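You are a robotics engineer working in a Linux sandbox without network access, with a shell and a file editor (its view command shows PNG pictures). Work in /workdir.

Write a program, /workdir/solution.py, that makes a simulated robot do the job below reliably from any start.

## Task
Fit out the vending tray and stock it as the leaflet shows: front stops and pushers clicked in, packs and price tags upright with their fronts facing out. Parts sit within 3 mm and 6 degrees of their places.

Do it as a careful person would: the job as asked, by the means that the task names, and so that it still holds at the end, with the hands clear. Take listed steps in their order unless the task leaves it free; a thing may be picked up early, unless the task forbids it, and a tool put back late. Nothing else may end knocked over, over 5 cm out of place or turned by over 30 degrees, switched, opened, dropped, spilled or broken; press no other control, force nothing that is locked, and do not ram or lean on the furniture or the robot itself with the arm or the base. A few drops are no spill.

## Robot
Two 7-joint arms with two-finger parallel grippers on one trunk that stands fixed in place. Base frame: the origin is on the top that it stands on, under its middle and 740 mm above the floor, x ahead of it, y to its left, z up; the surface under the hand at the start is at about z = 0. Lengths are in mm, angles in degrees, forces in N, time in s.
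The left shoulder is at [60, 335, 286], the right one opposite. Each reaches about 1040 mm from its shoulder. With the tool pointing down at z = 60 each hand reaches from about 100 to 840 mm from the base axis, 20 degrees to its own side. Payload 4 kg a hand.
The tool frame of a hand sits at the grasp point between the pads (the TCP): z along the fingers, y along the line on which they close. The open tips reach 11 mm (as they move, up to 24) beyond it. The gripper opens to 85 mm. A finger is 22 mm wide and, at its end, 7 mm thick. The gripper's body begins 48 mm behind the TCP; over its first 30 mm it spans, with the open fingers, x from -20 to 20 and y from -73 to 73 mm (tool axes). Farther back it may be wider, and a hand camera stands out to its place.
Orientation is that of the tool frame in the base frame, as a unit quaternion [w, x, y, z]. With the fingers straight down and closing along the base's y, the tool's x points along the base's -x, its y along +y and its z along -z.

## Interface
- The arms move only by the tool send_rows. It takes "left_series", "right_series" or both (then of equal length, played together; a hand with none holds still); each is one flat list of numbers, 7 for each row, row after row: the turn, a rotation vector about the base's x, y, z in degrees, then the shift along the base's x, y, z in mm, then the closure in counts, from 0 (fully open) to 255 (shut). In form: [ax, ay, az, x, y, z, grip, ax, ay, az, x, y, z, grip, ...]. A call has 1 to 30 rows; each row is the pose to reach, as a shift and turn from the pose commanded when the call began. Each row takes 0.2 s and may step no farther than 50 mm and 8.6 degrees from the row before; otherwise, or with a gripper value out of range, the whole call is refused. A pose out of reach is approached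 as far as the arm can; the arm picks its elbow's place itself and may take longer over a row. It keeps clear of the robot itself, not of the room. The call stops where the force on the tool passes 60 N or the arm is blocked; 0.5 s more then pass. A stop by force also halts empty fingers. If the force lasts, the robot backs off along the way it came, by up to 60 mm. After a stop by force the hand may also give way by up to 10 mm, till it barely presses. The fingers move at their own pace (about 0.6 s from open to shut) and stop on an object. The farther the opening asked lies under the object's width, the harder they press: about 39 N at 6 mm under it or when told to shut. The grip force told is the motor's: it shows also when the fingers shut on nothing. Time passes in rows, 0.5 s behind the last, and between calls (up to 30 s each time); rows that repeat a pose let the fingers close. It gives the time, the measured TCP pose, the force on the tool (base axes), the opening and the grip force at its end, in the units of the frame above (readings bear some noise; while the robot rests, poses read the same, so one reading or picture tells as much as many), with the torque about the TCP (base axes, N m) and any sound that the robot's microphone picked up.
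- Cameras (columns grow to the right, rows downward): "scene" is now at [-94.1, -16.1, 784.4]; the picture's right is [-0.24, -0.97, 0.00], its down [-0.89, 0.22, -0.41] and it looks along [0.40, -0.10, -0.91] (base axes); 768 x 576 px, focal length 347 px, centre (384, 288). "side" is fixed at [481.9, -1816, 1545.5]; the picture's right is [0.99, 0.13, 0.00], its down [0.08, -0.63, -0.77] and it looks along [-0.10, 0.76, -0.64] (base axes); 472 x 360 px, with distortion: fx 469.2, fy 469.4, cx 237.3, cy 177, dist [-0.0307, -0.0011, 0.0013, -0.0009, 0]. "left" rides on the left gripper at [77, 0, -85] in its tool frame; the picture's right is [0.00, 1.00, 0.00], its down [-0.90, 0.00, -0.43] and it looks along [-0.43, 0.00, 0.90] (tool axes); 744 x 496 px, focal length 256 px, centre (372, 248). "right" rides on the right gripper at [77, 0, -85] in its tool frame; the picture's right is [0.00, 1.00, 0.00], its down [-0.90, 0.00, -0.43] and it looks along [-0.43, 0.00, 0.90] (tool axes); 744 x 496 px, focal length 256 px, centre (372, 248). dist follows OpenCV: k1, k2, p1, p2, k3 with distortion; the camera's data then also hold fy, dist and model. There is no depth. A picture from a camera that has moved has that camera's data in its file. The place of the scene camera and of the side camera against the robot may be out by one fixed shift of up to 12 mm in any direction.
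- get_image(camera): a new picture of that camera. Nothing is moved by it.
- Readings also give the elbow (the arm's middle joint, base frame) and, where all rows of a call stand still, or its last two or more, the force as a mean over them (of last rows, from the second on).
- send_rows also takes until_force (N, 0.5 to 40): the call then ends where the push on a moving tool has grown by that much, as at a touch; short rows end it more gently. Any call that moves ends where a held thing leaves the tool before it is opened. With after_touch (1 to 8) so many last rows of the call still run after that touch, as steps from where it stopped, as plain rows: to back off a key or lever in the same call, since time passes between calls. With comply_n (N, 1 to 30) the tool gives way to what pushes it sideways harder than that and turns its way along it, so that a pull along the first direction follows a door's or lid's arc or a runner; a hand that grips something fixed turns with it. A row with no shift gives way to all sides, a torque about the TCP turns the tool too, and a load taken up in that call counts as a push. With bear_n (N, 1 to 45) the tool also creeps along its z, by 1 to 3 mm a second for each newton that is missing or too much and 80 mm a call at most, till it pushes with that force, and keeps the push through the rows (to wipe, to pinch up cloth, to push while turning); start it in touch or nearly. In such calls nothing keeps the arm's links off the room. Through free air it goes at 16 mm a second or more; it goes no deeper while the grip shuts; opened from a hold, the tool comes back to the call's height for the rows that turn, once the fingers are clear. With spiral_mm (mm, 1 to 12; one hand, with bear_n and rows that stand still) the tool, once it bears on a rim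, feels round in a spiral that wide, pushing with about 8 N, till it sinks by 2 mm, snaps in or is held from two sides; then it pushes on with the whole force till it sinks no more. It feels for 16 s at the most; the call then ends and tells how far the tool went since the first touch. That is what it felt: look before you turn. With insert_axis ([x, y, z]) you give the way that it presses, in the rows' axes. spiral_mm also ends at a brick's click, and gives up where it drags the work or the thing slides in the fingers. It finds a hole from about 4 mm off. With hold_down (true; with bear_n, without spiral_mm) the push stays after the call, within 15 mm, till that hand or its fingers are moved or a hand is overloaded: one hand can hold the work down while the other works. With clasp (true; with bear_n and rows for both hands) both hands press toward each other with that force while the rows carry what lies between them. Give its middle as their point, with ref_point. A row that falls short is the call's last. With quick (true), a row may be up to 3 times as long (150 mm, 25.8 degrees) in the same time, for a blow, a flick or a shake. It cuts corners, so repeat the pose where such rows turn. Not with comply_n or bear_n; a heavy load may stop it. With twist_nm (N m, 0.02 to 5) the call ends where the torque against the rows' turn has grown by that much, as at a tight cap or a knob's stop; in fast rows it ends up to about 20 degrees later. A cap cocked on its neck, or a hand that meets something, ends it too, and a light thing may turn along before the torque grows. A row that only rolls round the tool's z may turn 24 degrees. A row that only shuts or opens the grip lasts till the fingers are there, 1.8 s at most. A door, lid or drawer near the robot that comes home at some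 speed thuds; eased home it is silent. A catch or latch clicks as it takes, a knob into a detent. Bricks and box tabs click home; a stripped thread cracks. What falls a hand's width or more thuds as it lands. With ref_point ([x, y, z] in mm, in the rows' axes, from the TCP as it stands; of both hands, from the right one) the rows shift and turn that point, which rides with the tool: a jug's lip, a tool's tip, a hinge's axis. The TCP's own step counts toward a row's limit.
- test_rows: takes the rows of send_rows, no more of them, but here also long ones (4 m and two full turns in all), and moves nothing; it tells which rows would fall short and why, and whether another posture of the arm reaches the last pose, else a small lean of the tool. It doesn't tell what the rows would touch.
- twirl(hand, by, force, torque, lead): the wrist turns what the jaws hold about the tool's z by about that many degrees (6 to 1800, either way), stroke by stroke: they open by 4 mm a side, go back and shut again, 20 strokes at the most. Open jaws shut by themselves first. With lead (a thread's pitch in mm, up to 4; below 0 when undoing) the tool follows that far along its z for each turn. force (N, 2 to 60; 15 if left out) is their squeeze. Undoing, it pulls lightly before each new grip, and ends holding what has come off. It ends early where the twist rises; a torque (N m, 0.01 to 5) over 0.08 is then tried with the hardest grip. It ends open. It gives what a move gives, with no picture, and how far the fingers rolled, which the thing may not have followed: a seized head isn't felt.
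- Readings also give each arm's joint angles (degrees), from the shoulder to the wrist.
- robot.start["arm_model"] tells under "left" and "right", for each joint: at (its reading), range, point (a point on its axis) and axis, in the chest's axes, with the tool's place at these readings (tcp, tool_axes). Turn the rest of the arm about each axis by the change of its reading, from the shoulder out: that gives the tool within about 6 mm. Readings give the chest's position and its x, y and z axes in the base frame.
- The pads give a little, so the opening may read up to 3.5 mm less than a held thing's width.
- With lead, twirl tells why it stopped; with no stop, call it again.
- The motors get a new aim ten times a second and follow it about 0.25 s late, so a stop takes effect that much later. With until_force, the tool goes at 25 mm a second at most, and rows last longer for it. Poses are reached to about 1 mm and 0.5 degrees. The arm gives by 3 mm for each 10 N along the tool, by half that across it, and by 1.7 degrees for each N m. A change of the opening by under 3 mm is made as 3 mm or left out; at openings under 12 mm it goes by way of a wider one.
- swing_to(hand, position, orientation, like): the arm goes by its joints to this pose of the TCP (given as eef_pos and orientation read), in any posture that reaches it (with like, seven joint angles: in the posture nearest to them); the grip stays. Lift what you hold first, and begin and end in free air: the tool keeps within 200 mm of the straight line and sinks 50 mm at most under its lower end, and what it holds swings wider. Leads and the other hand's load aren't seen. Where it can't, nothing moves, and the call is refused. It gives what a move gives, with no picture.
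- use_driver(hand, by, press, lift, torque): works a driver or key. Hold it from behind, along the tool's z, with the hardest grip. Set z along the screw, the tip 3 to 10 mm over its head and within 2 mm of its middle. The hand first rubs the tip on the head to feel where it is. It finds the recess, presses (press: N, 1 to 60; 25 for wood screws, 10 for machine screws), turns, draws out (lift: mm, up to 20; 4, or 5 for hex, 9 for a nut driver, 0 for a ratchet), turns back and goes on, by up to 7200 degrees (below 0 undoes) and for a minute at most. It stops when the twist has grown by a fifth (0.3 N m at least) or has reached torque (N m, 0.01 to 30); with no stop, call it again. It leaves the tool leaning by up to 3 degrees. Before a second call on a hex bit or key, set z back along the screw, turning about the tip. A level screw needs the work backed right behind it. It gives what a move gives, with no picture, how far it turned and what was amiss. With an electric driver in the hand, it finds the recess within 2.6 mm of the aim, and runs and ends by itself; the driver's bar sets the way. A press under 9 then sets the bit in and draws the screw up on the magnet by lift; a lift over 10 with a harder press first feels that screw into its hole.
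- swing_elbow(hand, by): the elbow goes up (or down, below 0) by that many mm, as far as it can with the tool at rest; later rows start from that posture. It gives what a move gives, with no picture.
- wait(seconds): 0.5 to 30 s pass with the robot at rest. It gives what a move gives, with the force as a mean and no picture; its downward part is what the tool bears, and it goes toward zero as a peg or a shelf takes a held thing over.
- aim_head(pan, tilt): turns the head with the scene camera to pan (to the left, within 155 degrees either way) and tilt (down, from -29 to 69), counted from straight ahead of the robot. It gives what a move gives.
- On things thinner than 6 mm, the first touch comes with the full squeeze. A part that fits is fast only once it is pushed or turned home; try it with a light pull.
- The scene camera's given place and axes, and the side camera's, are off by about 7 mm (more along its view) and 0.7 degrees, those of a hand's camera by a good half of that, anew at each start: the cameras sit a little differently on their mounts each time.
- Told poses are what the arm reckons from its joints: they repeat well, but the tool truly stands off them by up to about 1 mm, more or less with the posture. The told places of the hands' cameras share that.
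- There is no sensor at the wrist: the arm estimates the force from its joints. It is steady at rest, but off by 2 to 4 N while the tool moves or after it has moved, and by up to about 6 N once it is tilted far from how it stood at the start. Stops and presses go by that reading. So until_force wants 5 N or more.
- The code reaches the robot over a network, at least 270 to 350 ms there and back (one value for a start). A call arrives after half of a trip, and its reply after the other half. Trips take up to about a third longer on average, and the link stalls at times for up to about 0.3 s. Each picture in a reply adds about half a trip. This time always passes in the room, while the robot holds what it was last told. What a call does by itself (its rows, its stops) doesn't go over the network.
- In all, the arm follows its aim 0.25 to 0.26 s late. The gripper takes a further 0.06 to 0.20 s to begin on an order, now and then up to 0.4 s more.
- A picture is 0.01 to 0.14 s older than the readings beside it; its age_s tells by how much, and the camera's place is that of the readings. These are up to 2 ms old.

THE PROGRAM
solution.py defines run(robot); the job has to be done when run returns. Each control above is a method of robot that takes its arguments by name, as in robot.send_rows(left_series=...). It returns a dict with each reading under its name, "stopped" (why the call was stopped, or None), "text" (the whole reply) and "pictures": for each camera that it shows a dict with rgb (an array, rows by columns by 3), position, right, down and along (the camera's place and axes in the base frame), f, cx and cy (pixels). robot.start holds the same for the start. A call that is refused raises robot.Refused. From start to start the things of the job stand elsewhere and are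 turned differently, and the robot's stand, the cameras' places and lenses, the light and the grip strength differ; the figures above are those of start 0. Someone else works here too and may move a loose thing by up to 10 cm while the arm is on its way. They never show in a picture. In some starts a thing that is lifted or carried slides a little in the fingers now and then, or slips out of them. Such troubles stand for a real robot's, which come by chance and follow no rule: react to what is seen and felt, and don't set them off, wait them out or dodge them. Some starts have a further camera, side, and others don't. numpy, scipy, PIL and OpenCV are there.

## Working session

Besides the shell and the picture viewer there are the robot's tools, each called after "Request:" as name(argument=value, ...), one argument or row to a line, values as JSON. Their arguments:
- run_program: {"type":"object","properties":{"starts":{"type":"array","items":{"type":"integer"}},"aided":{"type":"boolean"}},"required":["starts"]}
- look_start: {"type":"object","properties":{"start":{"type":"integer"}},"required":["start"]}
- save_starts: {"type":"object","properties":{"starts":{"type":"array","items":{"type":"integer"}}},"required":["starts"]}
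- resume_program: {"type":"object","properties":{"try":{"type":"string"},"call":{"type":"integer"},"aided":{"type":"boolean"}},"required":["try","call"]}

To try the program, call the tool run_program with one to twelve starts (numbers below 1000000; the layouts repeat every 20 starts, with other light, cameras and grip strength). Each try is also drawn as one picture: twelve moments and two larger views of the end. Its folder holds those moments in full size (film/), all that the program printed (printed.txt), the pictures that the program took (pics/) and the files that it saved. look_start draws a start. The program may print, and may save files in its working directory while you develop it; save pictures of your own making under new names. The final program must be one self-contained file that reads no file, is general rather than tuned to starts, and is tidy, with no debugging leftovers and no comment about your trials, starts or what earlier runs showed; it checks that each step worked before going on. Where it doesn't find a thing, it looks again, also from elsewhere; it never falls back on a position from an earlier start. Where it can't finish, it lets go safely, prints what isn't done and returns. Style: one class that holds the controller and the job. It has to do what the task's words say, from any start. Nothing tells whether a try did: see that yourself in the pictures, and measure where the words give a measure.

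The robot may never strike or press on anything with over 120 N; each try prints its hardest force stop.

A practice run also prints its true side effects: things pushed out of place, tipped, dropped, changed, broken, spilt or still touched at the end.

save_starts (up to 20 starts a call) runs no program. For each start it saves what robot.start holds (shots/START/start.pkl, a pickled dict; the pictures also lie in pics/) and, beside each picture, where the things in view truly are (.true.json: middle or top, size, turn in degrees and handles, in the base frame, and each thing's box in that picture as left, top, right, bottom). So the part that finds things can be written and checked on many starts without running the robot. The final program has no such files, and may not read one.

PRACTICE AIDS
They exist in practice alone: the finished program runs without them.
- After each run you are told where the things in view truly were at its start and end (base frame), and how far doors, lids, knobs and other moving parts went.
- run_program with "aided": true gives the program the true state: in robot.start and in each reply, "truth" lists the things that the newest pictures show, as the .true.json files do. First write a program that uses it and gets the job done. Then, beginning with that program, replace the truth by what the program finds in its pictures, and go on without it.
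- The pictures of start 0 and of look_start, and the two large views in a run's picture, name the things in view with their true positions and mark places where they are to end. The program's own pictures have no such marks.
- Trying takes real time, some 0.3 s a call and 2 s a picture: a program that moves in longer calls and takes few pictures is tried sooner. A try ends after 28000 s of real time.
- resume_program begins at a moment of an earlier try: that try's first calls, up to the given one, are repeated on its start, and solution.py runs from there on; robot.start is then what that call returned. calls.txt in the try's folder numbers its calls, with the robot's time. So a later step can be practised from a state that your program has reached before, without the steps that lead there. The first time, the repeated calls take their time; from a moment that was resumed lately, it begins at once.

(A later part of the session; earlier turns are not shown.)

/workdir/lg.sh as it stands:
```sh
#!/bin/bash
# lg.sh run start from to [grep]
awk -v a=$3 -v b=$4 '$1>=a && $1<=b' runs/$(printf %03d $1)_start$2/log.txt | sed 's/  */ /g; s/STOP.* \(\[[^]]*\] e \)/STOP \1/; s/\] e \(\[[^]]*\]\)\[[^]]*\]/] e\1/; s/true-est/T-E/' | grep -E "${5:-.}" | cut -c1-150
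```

```bash
cd /workdir; for s in 13 1; do grep -E "RES|ERR" runs/010_start$s/log.txt | sed 's/  */ /g; s/true-est/TE/; s/ *[0-9.]* RES//; s/touch \[0. 0. 0.\]//; s/yaw.*tilt/t/; s/\]\( \[[^]]*\]\) F/] F/' | cut -c1-130; done; grep TEXT runs/010_start13/log.txt | cut -c1-300 | sed -n '1p;5p;9p'
```

```text
 divider s 0 0 touch [-0.2 -0.6 0. ] end [-0.2 -0.6 0. ] F [0.3 1.3 7.8] 3s TE [-0.6 0. -0.4] t 0
 divider s 0 1.6 touch [-0.3 0.9 0. ] end [-0.3 0.9 0. ] F [-1.4 -1.1 1.2] 4s TE [-0.1 0.3 -0.4] t 0
 divider s 1.6 0 touch [ 0.5 -0.3 11.9] end [0.5 0.6 0. ] F [-0.8 -0.4 1.2] 6s TE [-0.7 -0.5 -0.3] t 0
 divider s 0 -2.8 touch [-0.2 -3.5 13.9] end [-0. 1.2 -0.2] F [-0.8 -0.1 0.1] 10s TE [-0.5 0.6 -0.3] t 1
 divider s -2.8 0 touch [-1.6 0.1 12.4] end [-1. 0.4 -0.3] F [0.1 0.2 2.5] 6s TE [-0.1 -0.6 0.7] t 0
 divider c 0 1.4  end [ 0.4 0.6 -0.1] F [-3.1 1.4 4.8] 5s TE [-0.5 -0.5 -0.5] t 1
 divider c 1.4 0  end [ 0.8 -0.6 12.2] F [-1.5 1.1 0.3] 4s TE [-0.1 -0.8 -0.1] t 0
 divider f 0 -1.4  end [ 0.8 -1. 12.4] F [-0.4 2.1 2.3] 3s TE [-0.6 -0.7 -0.4] t 0
 divider f -1.4 0  end [-1. -0.3 -0.3] F [-0.6 3.8 9.5] 4s TE [-0.6 0.2 0.2] t 0
 divider s 2.5 2.5 touch [ 2.4 1.5 13.3] end [-0.6 0. -1. ] F [ 0.1 -0.3 1.5] 9s TE [-0.2 0. 0.4] t 0
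 divider f 0 0  end [-1.1 -0.3 4.5] F [-0.5 -0.7 0.4] 4s TE [-0.9 -0.4 1.3] t 4
 front stop s 0 0 touch [-0.1 -0.3 1.3] end [-0.1 -0.3 1.3] F [0.5 1.1 1.2] 4s TE [-0.2 0.8 -0.4] t 0
 front stop s 0 1.6 touch [0.3 1.7 5.9] end [1.5 0.2 1.4] F [ 1. -0.4 1.8] 14s TE [-0.3 0.1 0.2] t 1
 front stop s 1.6 0 touch [1.1 0.1 4.2] end [-0.2 -2.2 1. ] F [4.6 9.7 4.2] 20s TE [-0.5 0.8 0.9] t 1
 front stop s 0 -2.8 touch [-0.5 -1.6 1.4] end [-0.5 -1.6 1.4] F [0.7 0.9 2.9] 3s TE [-0.9 0.7 -0.1] t 1
 front stop s -2.8 0 touch [-2.7 -0.5 14.2] end [-1.3 -2.5 5.8] F [ 1. -0.8 0.6] 7s TE [-0.2 0.4 0.9] t 0
 front stop c 0 1.4  end [1. 2.3 6. ] F [-0.9 -0.8 0.5] 5s TE [-1. 1.3 0.4] t 1
 front stop c 1.4 0  end [1.3 0.5 5.8] F [ 0. -0.5 0.9] 5s TE [ 0. 0.7 -0.3] t 1
 front stop f 0 -1.4  end [ 0.1 -1. 1.2] F [ 0.7 -0.6 1.9] 5s TE [ 0.1 0.9 -0.1] t 1
 front stop f -1.4 0  end [-1.5 0.2 13.9] F [-0.4 -2.7 2.1] 3s TE [-0.8 0.2 0.4] t 1
 front stop s 2.5 2.5 touch [2.5 2.7 6. ] end [ 1.2 -0.4 1.3] F [-0.2 -0.7 -0.2] 15s TE [-0.4 1.1 0.4] t 1
 front stop f 0 0  end [ 0.9 -0.5 3.8] F [-0.3 -0.4 -1.1] 4s TE [-0.7 1.6 0.6] t 0
 pusher s 0 0 touch [-0.1 -0.5 4.7] end [-4.4 -0.5 0.2] F [7.4 0.6 6.7] 20s TE [-0. -1. -0.4] t 1
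 pusher s 0 1.6 touch [-0.1 0.9 5.3] end [ 0.2 -0.4 1.1] F [-2.7 5.5 4.7] 20s TE [-0.2 -0.4 0.2] t 0
 pusher s 1.6 0 touch [ 1.7 -0. 5.7] end [-0.4 0.3 0.7] F [-0.9 -0.9 1.5] 10s TE [ 0.2 -0.1 0.7] t 0
 pusher s 0 -2.8 touch [ 0.3 -2.5 5.4] end [-4. 2.5 0.2] F [ 5.8 -6.8 5.6] 20s TE [-0.1 -1.1 0.2] t 2
 pusher s -2.8 0 touch [-3.2 -0.6 5.6] end [-2.1 1.4 0.7] F [-0.7 0.2 2.6] 8s TE [ 0.2 -0.4 0.1] t 1
 pusher c 0 1.4  end [-0.5 1.4 4.6] F [0.4 0.5 2.2] 4s TE [ 0.2 -1.3 0.7] t 1
 pusher c 1.4 0  end [ 1. -0.1 5.6] F [-0.9 -0.2 1.1] 4s TE [-0. -1.2 0.8] t 1
 pusher f 0 -1.4  end [ 0.2 -1.6 5.3] F [-0.9 -0.4 3.2] 3s TE [-0.1 -1.2 0.3] t 1
 pusher f -1.4 0  end [-1.3 -0. 5.5] F [-1. -0.4 1.7] 3s TE [-0.4 -0.5 0.7] t 1
 pusher s 2.5 2.5 touch [2.8 2.8 5.5] end [-1.4 3. 0.5] F [-0.4 0. 1.5] 9s TE [-0. -0.8 1. ] t 2
 pusher f 0 0  end [ 0.3 -1.3 5. ] F [-1.3 -0.4 1.5] 3s TE [-0.3 -1. 0.9] t 1
 price tag s 0 0 touch [0.2 0.3 0. ] end [0.2 0.3 0. ] F [-1.1 -0.2 1.3] 4s TE [0.2 0.4 0.1] t 0
 price tag s 0 1.6 touch [0.3 0.6 0.1] end [0.3 0.6 0.1] F [ 0. -1.4 1.4] 3s TE [-0.2 -0.4 0.9] t 0
 price tag s 1.6 0 touch [ 1.2 0.3 10.7] end [1. 0.7 0.1] F [-0.6 0.3 1.9] 5s TE [-0.5 0.3 -0.4] t 1
 price tag s 0 -2.8 touch [-0.2 -1.7 11.6] end [-0.1 -1.2 -0.2] F [-1.1 -0.1 2.1] 7s TE [ 0.2 -0.3 -0.3] t 0
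 price tag s -2.8 0 touch [-2.3 0.2 11.7] end [-1.3 -0.2 -0.3] F [-1. -0.1 1.3] 6s TE [-0.4 0.1 -0.6] t 1
 price tag c 0 1.4  end [ 0.1 0.9 11. ] F [-0.9 -0.4 2.3] 4s TE [-0.2 0.1 -0.2] t 0
 price tag c 1.4 0  end [ 1.9 -0.5 11.8] F [-1.2 1.3 2.9] 4s TE [-0.1 -0.5 -0.2] t 0
 price tag f 0 -1.4  end [-0.6 -1.3 0. ] F [-0.6 0.6 1.5] 5s TE [ 0.1 -0.2 -0.1] t 0
 price tag f -1.4 0  end [-0.6 -0.5 -0.1] F [-1.6 0.6 -0.3] 5s TE [-0.1 0.3 -0.2] t 0
 price tag s 2.5 2.5 touch [ 2.3 2.3 11.9] end [-1.1 0.5 -0.2] F [ 0.1 -0.9 0.8] 8s TE [0.5 0.4 0.1] t 0
 price tag f 0 0  end [-0. -0.7 -0.3] F [-1. 0.5 1.4] 5s TE [ 0.3 -0.2 -0.5] t 0
 divider s 0 0 touch [-0.4 -0.6 7.3] end [ 0.5 0. -0.1] F [-0.4 0.5 -1.7] 7s TE [ 0.5 -0.2 -0.4] t 0
 divider s 0 1.6 touch [-1.1 0.7 4.2] end [ 1.7 -0.9 -0.4] F [-0.4 1.9 -2.3] 15s TE [ 0. 0.1 -0.4] t 1
 divider s 1.6 0 touch [ 0.5 -0.7 8.6] end [ 0.7 0.6 -0.4] F [-0.5 0.4 0.7] 6s TE [ 0.8 -0.4 1.3] t 0
 divider s 0 -2.8 touch [-0. -3.6 16.4] end [-0.9 -2.9 6.5] F [-0.9 -0.6 -0.5] 9s TE [-0.4 -0.4 0.4] t 5
 divider s -2.8 0 touch [-3.4 -0.4 15.3] end [-1.7 -0.1 5.8] F [ 0.7 0.3 -2. ] 6s TE [ 0.2 -0.5 0.7] t 5
 divider c 0 1.4  end [-0.3 0.9 -1.2] F [-1.1 1.7 3.6] 6s TE [ 0.5 -0.1 1.2] t 2
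 divider c 1.4 0  end [ 0.6 -0.2 -0.7] F [-2.3 3. 4.7] 6s TE [ 0.4 -0.7 1. ] t 1
 divider f 0 -1.4  end [-0.6 -1.3 -1.2] F [-2.7 5.1 7.3] 4s TE [ 0.1 -0.1 1. ] t 0
 divider f -1.4 0  end [-1.5 -0.6 -1.4] F [-0.7 1.5 5.8] 4s TE [ 0.4 -0.5 1.1] t 0
 divider s 2.5 2.5 touch [ 2.7 2.1 12.5] end [0.3 0.9 5.4] F [-0.1 0.5 -1.6] 8s TE [ 0.6 -0. 1.7] t 5
 divider f 0 0  end [-1. -0.9 4.7] F [-2.2 0.7 0.6] 4s TE [ 0.6 -0.6 1.5] t 4
 front stop s 0 0 touch [ 0. -0.2 1.2] end [ 0. -0.2 1.2] F [-1.5 0.5 1.6] 3s TE [ 0.1 0.3 -0.7] t 0
 front stop s 0 1.6 touch [-0.3 1.6 6. ] end [ 1.9 -1.9 1.4] F [-11.1 9.8 7.5] 20s TE [1. 0.1 0.5] t 1
 front stop s 1.6 0 touch [2.1 0. 5.5] end [ 2.1 -1. 1.2] F [-12.5 11. 5.4] 20s TE [ 0.6 0.1 -0.4] t 1
 front stop s 0 -2.8 touch [ 0.6 -2.4 4.8] end [-0.9 -1.1 1.1] F [ 4.1 -2.5 9.3] 21s TE [ 0.2 1.3 -0.4] t 1
 front stop s -2.8 0 touch [-2.8 0.4 14.4] end [-0.4 -1.6 1.6] F [-0.6 0.7 3.5] 7s TE [ 0.2 -0.1 -0.2] t 1
 front stop c 0 1.4  end [0.8 1.4 5.8] F [-1.9 0.6 1.2] 5s TE [-0.1 1.1 -0.2] t 1
 front stop c 1.4 0  end [1.6 0.7 5.8] F [-0.8 0.5 2.1] 5s TE [-0.1 0.7 -0.2] t 1
 front stop f 0 -1.4  end [ 0.1 -0.7 1. ] F [-1.7 -1.8 13.9] 4s TE [0.5 0.5 0.2] t 1
 front stop f -1.4 0  end [-0.4 0.6 13.6] F [-0.7 0. 0. ] 3s TE [0.3 0.4 0.2] t 1
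 front stop s 2.5 2.5 touch [2.2 1.9 5.8] end [-0.2 -1.3 0.2] F [-1.8 -0.5 2.3] 9s TE [-0.3 1. -0.4] t 6
 front stop f 0 0  end [-0.7 -0.7 0.9] F [-1.2 1.5 -3.6] 4s TE [-0.2 1.6 0.3] t 5
 pusher s 0 0 touch [-0.2 0.3 1.2] end [-0.2 0.3 1.2] F [-0.8 -1.9 -0.4] 3s TE [-0.3 0.2 -0.3] t 0
 pusher s 0 1.6 touch [0.2 0.7 1.3] end [0.2 0.7 1.3] F [ 0.7 -0.2 -0.6] 3s TE [-0.5 -0.1 0.1] t 0
 pusher s 1.6 0 touch [ 1.3 -0.6 5.8] end [0.6 1.2 0.9] F [-0.8 -1.3 2.1] 20s TE [-0.5 -0.2 -0.4] t 0
 pusher s 0 -2.8 touch [-0.3 -3.6 5.9] end [ -4.2 -12.3 5.1] F [ 2. -0.5 5.6] 12s TE [-0.2 0.2 -0.3] t 0
 pusher s -2.8 0 touch [-2.3 0.4 5.8] end [-0.3 1.8 0.7] F [-0.3 -0.1 4.1] 20s TE [ 0.1 -0.3 0.2] t 0
 pusher c 0 1.4  end [0.2 0.3 0.8] F [-1.6 1.9 8.1] 4s TE [ 0.2 -0. 0.6] t 0
 pusher c 1.4 0  end [ 0.8 -1.4 5.3] F [-0.2 -1. -1.8] 4s TE [ 0.1 -0.1 0.4] t 1
 pusher f 0 -1.4  end [-0.3 -2.1 5.1] F [ 0.1 -0.2 -2.4] 3s TE [0.4 0.3 0.3] t 0
 pusher f -1.4 0  end [-1.5 -0.4 5.2] F [-0.8 -0.6 -1.9] 3s TE [-0.4 -0.8 1. ] t 1
 pusher s 2.5 2.5 touch [2.4 2.1 5.6] end [-0.7 2.4 0.6] F [1.3 1. 1.6] 9s TE [-0.2 0.3 0.8] t 1
 pusher f 0 0  end [0.2 0.7 3.7] F [-1.5 0.8 -0.1] 3s TE [ 0.1 -0. 0.7] t 0
 price tag s 0 0 touch [ 0. -0.3 -0.3] end [ 0. -0.3 -0.3] F [-1. 0.6 -2.3] 4s TE [0.2 0.3 0.1] t 0
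 price tag s 0 1.6 touch [ 0.6 0.6 -0.4] end [ 0.6 0.6 -0.4] F [ 0.8 -1.4 0.9] 3s TE [ 0.3 -0.1 0.1] t 0
 price tag s 1.6 0 touch [ 0.9 0.3 -0.3] end [ 0.9 0.3 -0.3] F [-0.4 -0.1 -1.1] 4s TE [ 0.3 -0.1 0.5] t 0
 price tag s 0 -2.8 touch [-0.2 -2.3 11.6] end [-0.5 0.7 -0.2] F [ 1. -0.6 -0.6] 7s TE [ 0.1 0.8 -0.3] t 0
 price tag s -2.8 0 touch [-2.2 -0.5 11.8] end [-0.8 0.4 -0.3] F [ 0.4 -1.2 -0.3] 8s TE [-0. 0.5 0.1] t 1
 price tag c 0 1.4  end [-0.3 0.8 10. ] F [-1.2 1.6 -2.5] 4s TE [-0.4 0.7 0.3] t 1
 price tag c 1.4 0  end [ 0.5 -0.1 10.4] F [-0.6 0.2 -1. ] 4s TE [-0.3 0.5 0.3] t 0
 price tag f 0 -1.4  end [-0.3 -0.7 -0.3] F [-1.3 -1.3 -0.9] 5s TE [ 0.4 0.6 -0.1] t 0
 price tag f -1.4 0  end [-0.8 -0.3 -0.4] F [ 1. 1. -0.1] 4s TE [0.3 0.3 0.1] t 0
 price tag s 2.5 2.5 touch [ 2.4 2.2 11.5] end [-1.1 0.7 -0.4] F [-1.6 -2. -1.2] 9s TE [ 0.4 0.7 -0.4] t 0
 price tag f 0 0  end [-0.2 -0.7 -0.3] F [-0.8 -1.2 -2.1] 4s TE [0. 0.4 0.7] t 0
 128.8 TEXT ['the left tool went since the first touch: [-0.4, 0.4, -11.8]']
 253.5 TEXT ['the right tool went since the first touch: [0.9, -2.0, -4.6]']
 401.7 TEXT ['the left tool went since the first touch: [-4.5, -0.2, -4.6]']
```

```bash
cd /workdir
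for s in 1 4 13 2 5 6; do echo -n "$s: "; grep -B1 "snap" runs/009_start$s/log.txt | sed 's/.*F \[//; s/\] g/ /' | awk '/--/{next} {if ($0 ~ /snap/) printf "%s-%s(g%s) ", p, $3, $5; p=$3}'; echo; done; ./lg.sh 9 6 355 385 | grep -v note; echo; ./lg.sh 9 2 85 135 | grep -v "note [^w]"; grep -h "heard" runs/009_start*/log.txt | sed 's/.*heard//' | cut -c1-30 | sort | uniq -c
```

```text
1: 10.4-20.4(g37.4) 12.6-19.5(g37.4) 18.-24.9(g37.6) 19.5-23.(g38.7) 25.6-30.2(g38.7) 
4: 11.5-21.7(g35.6) 21.5-26.5(g35.8) 10.2-20.3(g35.5) 27.-35.2(g37.1) 12.6-21.5(g37.0) 
13: 12.4-20.(g45.9) 19.9-25.5(g45.3) 15.9-21.3(g45.2) 12.-19.3(g46.8) 20.8-25.4(g47.0) 18.6-25.6(g46.7) 
2: 21.9-24.4(g35.9) press-15.6(g35.8) 20.-27.8(g35.5) 26.5-36.(g36.7) 20.6-27.(g37.0) 19.4-26.3(g36.8) 
5: 12.2-19.2(g44.3) 46.1-3.5(g44.6) 
6: 11.8-22.1(g43.7) 11.3-18.4(g43.5) 
 356.2 l 21 [311.8 371.8 80.5] e[-0.1 0.7 0.1] F [ 0.1 -0.7 1.1] g 63.6 0.1
 356.2 look 38 left call 155
 356.2 plan left 6.9 handed [311.6 367.1 25.4] lean 25 open 64 cpu 0.3
 358.5 l 1 [310.8 366.5 71.9] e[-0.8 -0.6 -0.5] F [0.1 1.3 1.9] g 63.6 0.1
 361.8 l 12 9 [311.2 366.4 25.5] e[-0.4 -0.7 0.1] F [-0.8 -0.8 2. ] g 63.6 0.1
 363.3 l 2 [311.1 366.5 25.6] e[-0.5 -0.6 0.2] F [-0.1 -1. 2.7] g 50.0 45.5
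 365.0 l 4 [311.4 366. 71.2] e[ 0.3 -0.5 0.6] F [0.4 0.6 2.2] g 50.0 44.8
 365.0 - hand_over
 365.0 look 39 left call 160
 365.0 gauge front stop True [0. 0.1 0.1][ 0. 0. -0.1] BEFORE vs 115
 371.0 l 21 [380.7 201.8 187.9] e[ 0.6 -0.1 0.2] F [-1. -0.2 2.4] g 50.0 45.4
 371.0 look 40 left call 162
 371.0 gauge front stop True [ 0.3 0.3 -0.4][-0. -0. 0.] BEFORE vs 65
 378.7 r 30 [376.1 45.4 211.6] e[-0.5 0.7 -1. ] F [1.7 1.5 2.3] g 18.8 0.0
 380.6 r 5 [380.4 105.4 218.6] e[-0.1 0.1 0.4] F [2. 2.2 1.5] g 18.8 0.0
 382.3 r 3 [380.1 136.7 203.7] e[-0.3 -0.4 0.2] F [1.6 3.6 0. ] g 18.8 0.1
 384.9 r 9 9 [380.2 160.1 192.9] e[-0.2 0.4 -0. ] F [1.7 2.5 0.8] g 18.8 0.1

 87.8 l 12 [398.1 211.1 105. ] e[ 0.1 0.1 -0.1] F [0.9 0.9 2. ] g 18.4 0.1
 87.8 look 14 left call 32
 87.8 note white divider [398.1 211. 24. ] t0 m0.85(0.91,0.80) sh1.00 L0 T-E [-0.1 0. 0. ] yaw -0 tilt 0
 87.8 note white divider [412. 69.2 3.8] t83 m0.91(0.98,0.92) sh0.98 L0 T-E [ 0. -0.2 1.2] yaw -3 tilt 84
 87.8 note white divider [397.6 143.1 24. ] t0 m0.89(0.87,0.91) sh0.92 L0 T-E [ 0.4 -0.1 0. ] yaw 0 tilt 0
 87.8 plan left -0.5 [398.1 211. 50.1] lean 0 open 18 cpu 0.7
 90.5 l 1 [397.6 211.1 97.6] e[-0.5 0.1 0.5] F [0.3 0.4 1.7] g 18.4 0.0
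 93.6 l 12 9 [397.9 210.9 49.7] e[-0.2 -0.1 -0.4] F [1.3 0.4 0.7] g 18.4 0.1
 95.2 l 2 [398. 210.8 49.9] e[-0.1 -0.2 -0.2] F [0.9 0.4 1.3] g 4.1 37.3
 96.6 l 3 [398.2 210.7 95. ] e[ 0.2 -0.1 0.1] F [1.2 1.6 1.2] g 4.1 37.0
 96.6 - seat
 99.4 !! send the divider left the hand
 99.4 - recover
 100.8 l 2 [ 332.5 -163.8 110.5] e[-0.1 -0.4 0.1] F [0.9 1.5 1.6] g 4.1 0.1
 102.4 l 4 [ 332.1 -164. 160.8] e[-0.4 -0.2 0.3] F [1.6 1.3 0.8] g 4.1 0.1
 104.3 r 2 [ 349.9 -541.2 299.6] e[-0.4 0.4 -0.3] F [-0.8 0.2 -0.3] g 85.3 0.0
 106.1 l 5 [ 305.2 -178.5 214.9] e[ 0.3 0.9 -0.1] F [1.5 0.5 1. ] g 85.3 0.0
 106.1 look 15 left call 42
 106.1 note white divider [341.1 -85.8 18.3] t90 m0.75(0.91,0.68) sh0.88 L0 T-E [-2.1 -0.2 6.7] yaw 96 tilt 90
 106.1 plan left 6.4 handed [474.9 72.4 23. ] lean 0 open 54 cpu 0.1
 106.1 plan left 0.4 [397.6 143.1 50.1] lean 0 open 18 cpu 0.8
 106.1 plan left 6.2 handed [296.3 -81.4 35. ] lean 0 open 54 cpu 0.6
 106.1 plan left 0.4 [398.1 177.1 50.1] lean 0 open 18 cpu 0.8
 116.7 l 27 [398.2 142.8 105. ] e[ 0.6 -0.3 -0.1] F [ 2.2 -0.4 1.8] g 18.4 0.2
 116.7 look 16 left call 44
 116.7 note white divider [398. 143. 23.9] t0 m0.84(0.88,0.81) sh1.00 L0 T-E [-0. 0. 0.1] yaw 0 tilt 0
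 116.7 note white divider [412. 70.1 5.4] t83 m0.90(0.96,0.93) sh0.92 L0 T-E [-0. -1.1 -0.4] yaw -3 tilt 84
 116.7 !! pick a divider is not where it was
 116.7 - recover
 118.7 l 2 [398.3 142.8 105. ] e[ 0.5 -0.2 -0. ] F [2.5 0.4 1.6] g 22.4 0.1
 120.3 l 4 [398.5 143.6 155.3] e[0.2 0.8 0.3] F [-0.5 0.1 1.5] g 22.4 0.2
 121.5 r 2 [ 349.8 -541.3 299.7] e[-0.4 0.3 -0.2] F [-0.7 0.3 -0.2] g 85.3 0.1
 127.8 l 27 [314.8 -81.6 214. ] e[-0.6 0.3 -1. ] F [1.5 1.1 0.2] g 85.3 0.0
 127.8 look 17 left call 49
 127.8 note white divider [340.9 -87.2 19.6] t83 m0.72(0.75,0.77) sh0.89 L0 T-E [-1.9 1.2 5.4] yaw 97 tilt 90
 127.8 plan left 6.4 handed [474.9 73.6 23. ] lean 0 open 54 cpu 0.1
 127.8 plan left 0.3 [398. 143. 50.1] lean 0 open 18 cpu 0.9
 127.8 plan left 6.1 handed [296.2 -82. 35. ] lean 0 open 54 cpu 0.6
 127.8 plan left 0.3 [398.1 177.1 50.1] lean 0 open 18 cpu 0.8
     25 : snap
      1 : snap stops so far: 1, the ha
```

```bash
cd /workdir && ./lg.sh 9 6 385 410 | grep -v note | head -24; ./lg.sh 9 2 196 420 | grep -vE "note|plan" | grep -E "STOP|!!|- |gauge|OK| 2 \[" | cut -c1-125 | head -50
```

```text
 386.4 r 2 [380.1 160. 193.2] e[-0.3 0.3 0.3] F [1.4 2.8 1.2] g 3.2 43.7
 387.9 l 2 [380.1 201.6 187.1] e[-0.1 -0.2 -0.7] F [-0.3 1. 1.6] g 62.0 0.0
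 389.5 l 4 [379.8 231.2 250.9] e[-0.3 0. 0.4] F [ 0.8 -2.3 1.1] g 62.0 0.0
 390.8 l 5 [371.9 261.8 256. ] e[ 21.9 -129.1 -44. ] F [-0.6 -1.5 1. ] g 62.0 0.1 left hand out of reach, approached as far as the arm can: row 2 (row
 390.8 !! hand_over the left hand fell short of its pose
 390.8 - recover
 392.3 l 2 [371.9 261.7 256. ] e[ 0. -0.1 0. ] F [-0.8 -1.6 1.1] g 66.0 0.1
 393.4 l 4 [370.2 265.2 256.4] e[ 20.2 -125.7 -43.6] F [-0.5 -1.1 1. ] g 66.0 0.0 left hand out of reach, approached as far as the arm can: row 1 (row
 393.4 !! recover the left hand fell short of its pose
 393.4 - recover
 394.9 l 2 [370.3 265.2 256.5] e[0.1 0. 0.1] F [-0.6 -1.1 1.1] g 70.0 0.1
 396.0 l 4 [368.1 268.4 257.8] e[ 18.1 -122.5 -42.2] F [-1.4 -1.5 1. ] g 70.0 0.2 left hand out of reach, approached as far as the arm can: row 1 (row
 396.0 !! recover the left hand fell short of its pose
 396.0 - recover
 397.4 l 2 [368.2 268.3 257.8] e[ 0.1 -0.1 0. ] F [-1.6 -1.4 1. ] g 74.0 0.1
 398.5 l 4 [366.4 271.7 258.5] e[ 16.4 -119.2 -41.5] F [-1.2 0.2 1.4] g 74.0 0.1 left hand out of reach, approached as far as the arm can: row 1 (row 
 398.5 !! recover the left hand fell short of its pose
 398.5 - recover
 400.0 l 2 [366.4 271.8 258.4] e[ 0. 0.1 -0.1] F [-1.1 0.3 1.3] g 78.0 0.0
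 401.1 l 4 [364.8 274.7 259.4] e[ 14.8 -116.2 -40.6] F [-0.7 -0.1 0.9] g 78.0 0.0 left hand out of reach, approached as far as the arm can: row 1 (row
 401.1 !! recover the left hand fell short of its pose
 401.1 - recover
 402.4 l 2 [364.9 274.7 259.3] e[ 0.1 0. -0.1] F [-0.8 -0.5 0.8] g 82.0 0.1
 403.5 l 3 [363.9 277.4 260.6] e[ 13.9 -113.5 -39.4] F [-2. -1.4 1.1] g 82.0 0.1 left hand out of reach, approached as far as the arm can: row 1 (row 
 204.8 l 2 [299.2 -81.7 89.7] e[ 0.4 0.5 -0.3] F [0.6 1.8 1.7] g 53.2 0.1
 215.7 l 2 [301.3 -80.8 40. ] e[-0.2 0.1 0.1] F [1.7 1.4 0.6] g 40.5 34.3
 217.3 - hand_over
 217.3 gauge divider True [-1.7 0.4 -1.3][1.5 2.6 0.7] BEFORE T-E [-1.6 -0.6 1.6] yaw 98 tilt 90 vs 87
 221.0 gauge divider False [0. 0. 0.][0. 0. 0.] BEFORE T-E [0.2 0.4 0.8] yaw 2 tilt 48 vs 46
 232.6 r 2 [384.6 101.8 194.3] e[0.1 0. 0.4] F [ 1.7 -1.9 -0.2] g 4.1 37.1
 233.9 l 2 [375.9 158.8 186.5] e[ 0.2 -0.1 -0. ] F [ 0.3 0.2 -1.2] g 51.6 0.1
 238.0 - seat
 241.5 gauge divider True [-0. 0.2 0.3][-0. 0.1 0.1] BEFORE T-E [ 0.1 0.6 -0.2] yaw -0 tilt 0 vs 0
 248.8 r 16 7 STOP [338.6 -60. 58.4] e[-0.4 0.3 4.6] F [ 0.1 -0.4 0.6] g 4.1 37.3
 250.2 r 2 [338.7 -59.9 58.3] e[ 0.1 0.1 -0.1] F [ 0.3 -0.4 0.5] g 11.9 0.1
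 251.6 OK white divider at x -8, y 40 [-0. 0.1 0.6][0.6 0.3 0.2] T-E [ 0.2 -0.1 -0.6] yaw -0 tilt 0
 271.7 l 2 [476.2 72. 22.7] e[ 0.1 -0.4 0.8] F [ 0.5 -0.2 1.5] g 40.0 35.3
 273.3 - hand_over
 273.3 gauge divider True [-1.2 -0.1 1. ][-0.5 0. 0.2] BEFORE T-E [-1. 0.7 -1.5] yaw -4 tilt 84 vs 90
 277.3 gauge divider False [0. 0. 0.][0. 0. 0.] BEFORE T-E [0.3 1.5 0.1] yaw -0 tilt 39 vs 45
 289.4 r 2 [347.8 113.6 192. ] e[0.2 0.5 0.6] F [-0.2 -0.1 0.3] g 4.9 37.3
 291.8 l 2 [412.6 146. 186.6] e[-0. 0.4 -0.4] F [-1.3 2.1 0.1] g 51.6 0.0
 296.9 - seat
 300.0 gauge divider True [ 2.5 -0.3 -1.1][ 0. -0. -0.] BEFORE T-E [-0.2 0.1 -1.1] yaw 0 tilt 0 vs 0
 305.4 r 16 7 STOP [324.3 0.6 72.1] e[-0.2 0.7 19.8] F [-1.1 -1.3 1.4] g 4.1 37.5
 306.4 gauge divider True [ 1.4 -0. -0.5][ 0. 0. -0.1] BEFORE T-E [-3. -0.6 -2.8] yaw -0 tilt 0 vs 0
 311.8 r 16 7 STOP [323.4 -0.8 72.2] e[ 0.3 -0.6 20.4] F [ 1.1 -0.6 0. ] g 4.1 37.5
 312.8 gauge divider True [ 0.9 -0.3 -1.3][ 0. -0. -0.1] BEFORE T-E [-3.7 -0.2 -2.1] yaw 0 tilt 1 vs 0
 318.3 r 16 7 STOP [323.1 0.2 69.9] e[-0.2 0.6 19.4] F [0.1 0. 1.1] g 4.1 36.8
 319.3 gauge divider True [-0.3 0. -1.3][ 0. -0. -0.] BEFORE T-E [-4.8 -0.3 -4.2] yaw -0 tilt 2 vs 1
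 325.2 r 16 7 STOP [321.4 -0.9 68.6] e[ 0.2 -0.4 19.3] F [0.8 0.6 0.1] g 4.1 37.1
 326.2 gauge divider True [ 1.6 -0.5 -1.9][ 0. -0.1 -0.2] BEFORE T-E [-4.2 -0.1 -4.9] yaw 0 tilt 3 vs 0
 331.7 r 16 7 STOP [321.4 1.1 67.1] e[ 0.7 0.4 19.9] F [-0.3 -1. 1. ] g 4.1 36.8
 332.7 gauge divider True [ 0. -0. -1.1][ 0. 0. -0.] BEFORE T-E [-6.5 -0.6 -7.1] yaw -1 tilt 4 vs 0
 336.3 r 3 8 STOP [320.1 -2. 75.5] e[-0.5 0.2 6.4] F [-0.7 0.2 -0.4] g 4.1 37.1
 337.3 gauge divider True [0.4 0.3 0.3][0. 0.1 0. ] BEFORE T-E [-5.9 -1.7 -8. ] yaw -0 tilt 3 vs 1
 342.5 r 16 7 STOP [323.1 -0.5 67.1] e[ 0.3 0.2 20.8] F [ 0.5 -0.5 1.6] g 4.1 37.1
 343.5 gauge divider True [-0.8 -0.1 -0.2][-0. 0. -0.] BEFORE T-E [-6.5 -1. -7.3] yaw -1 tilt 4 vs 1
 348.9 r 16 7 STOP [319.2 -1. 67.3] e[ 0.4 -0.1 21. ] F [ 0.2 -1.3 1.6] g 4.1 36.2
 349.9 !! seat the divider does not go into its place
 349.9 - recover
 351.1 l 2 [349.8 340. 299.8] e[-0.1 -0.2 -0.2] F [ 1.8 -0.1 0.5] g 55.6 0.1
 352.7 - put_down
 361.9 r 18 6 STOP [206.1 161.4 50.6] e[ 0.6 0.5 26.6] F [-0.3 -0.1 0. ] g 4.1 37.1
 363.3 r 2 [205.6 160.5 50.4] e[-0.5 -0.9 -0.2] F [ 0.5 -0.2 0.3] g 11.9 0.0
 379.6 r 2 [205.8 160.6 46.6] e[ 0.5 -0.4 0.5] F [ 0.4 -0.1 -0.2] g 4.1 37.5
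 381.1 - seat
 386.4 !! send the divider left the hand
 386.4 - recover
 387.5 l 2 [349.8 340. 299.8] e[-0.1 -0.2 -0.2] F [ 1.8 -0.1 0.7] g 59.7 0.0
 389.1 r 2 [323.6 3.4 86.8] e[-0.1 0.1 0. ] F [-0.2 0.4 -0.4] g 4.1 0.1
 408.4 r 2 [310.7 21.5 58. ] e[ 0.2 0.2 -0.1] F [-0.9 -0.7 1.3] g 4.1 36.7
 410.0 - seat
 416.3 gauge divider True [ 1.2 -0.1 -0.3][ 0. -0. 0.] BEFORE T-E [-1.3 0.1 0.1] yaw 180 tilt 0 vs 0
```

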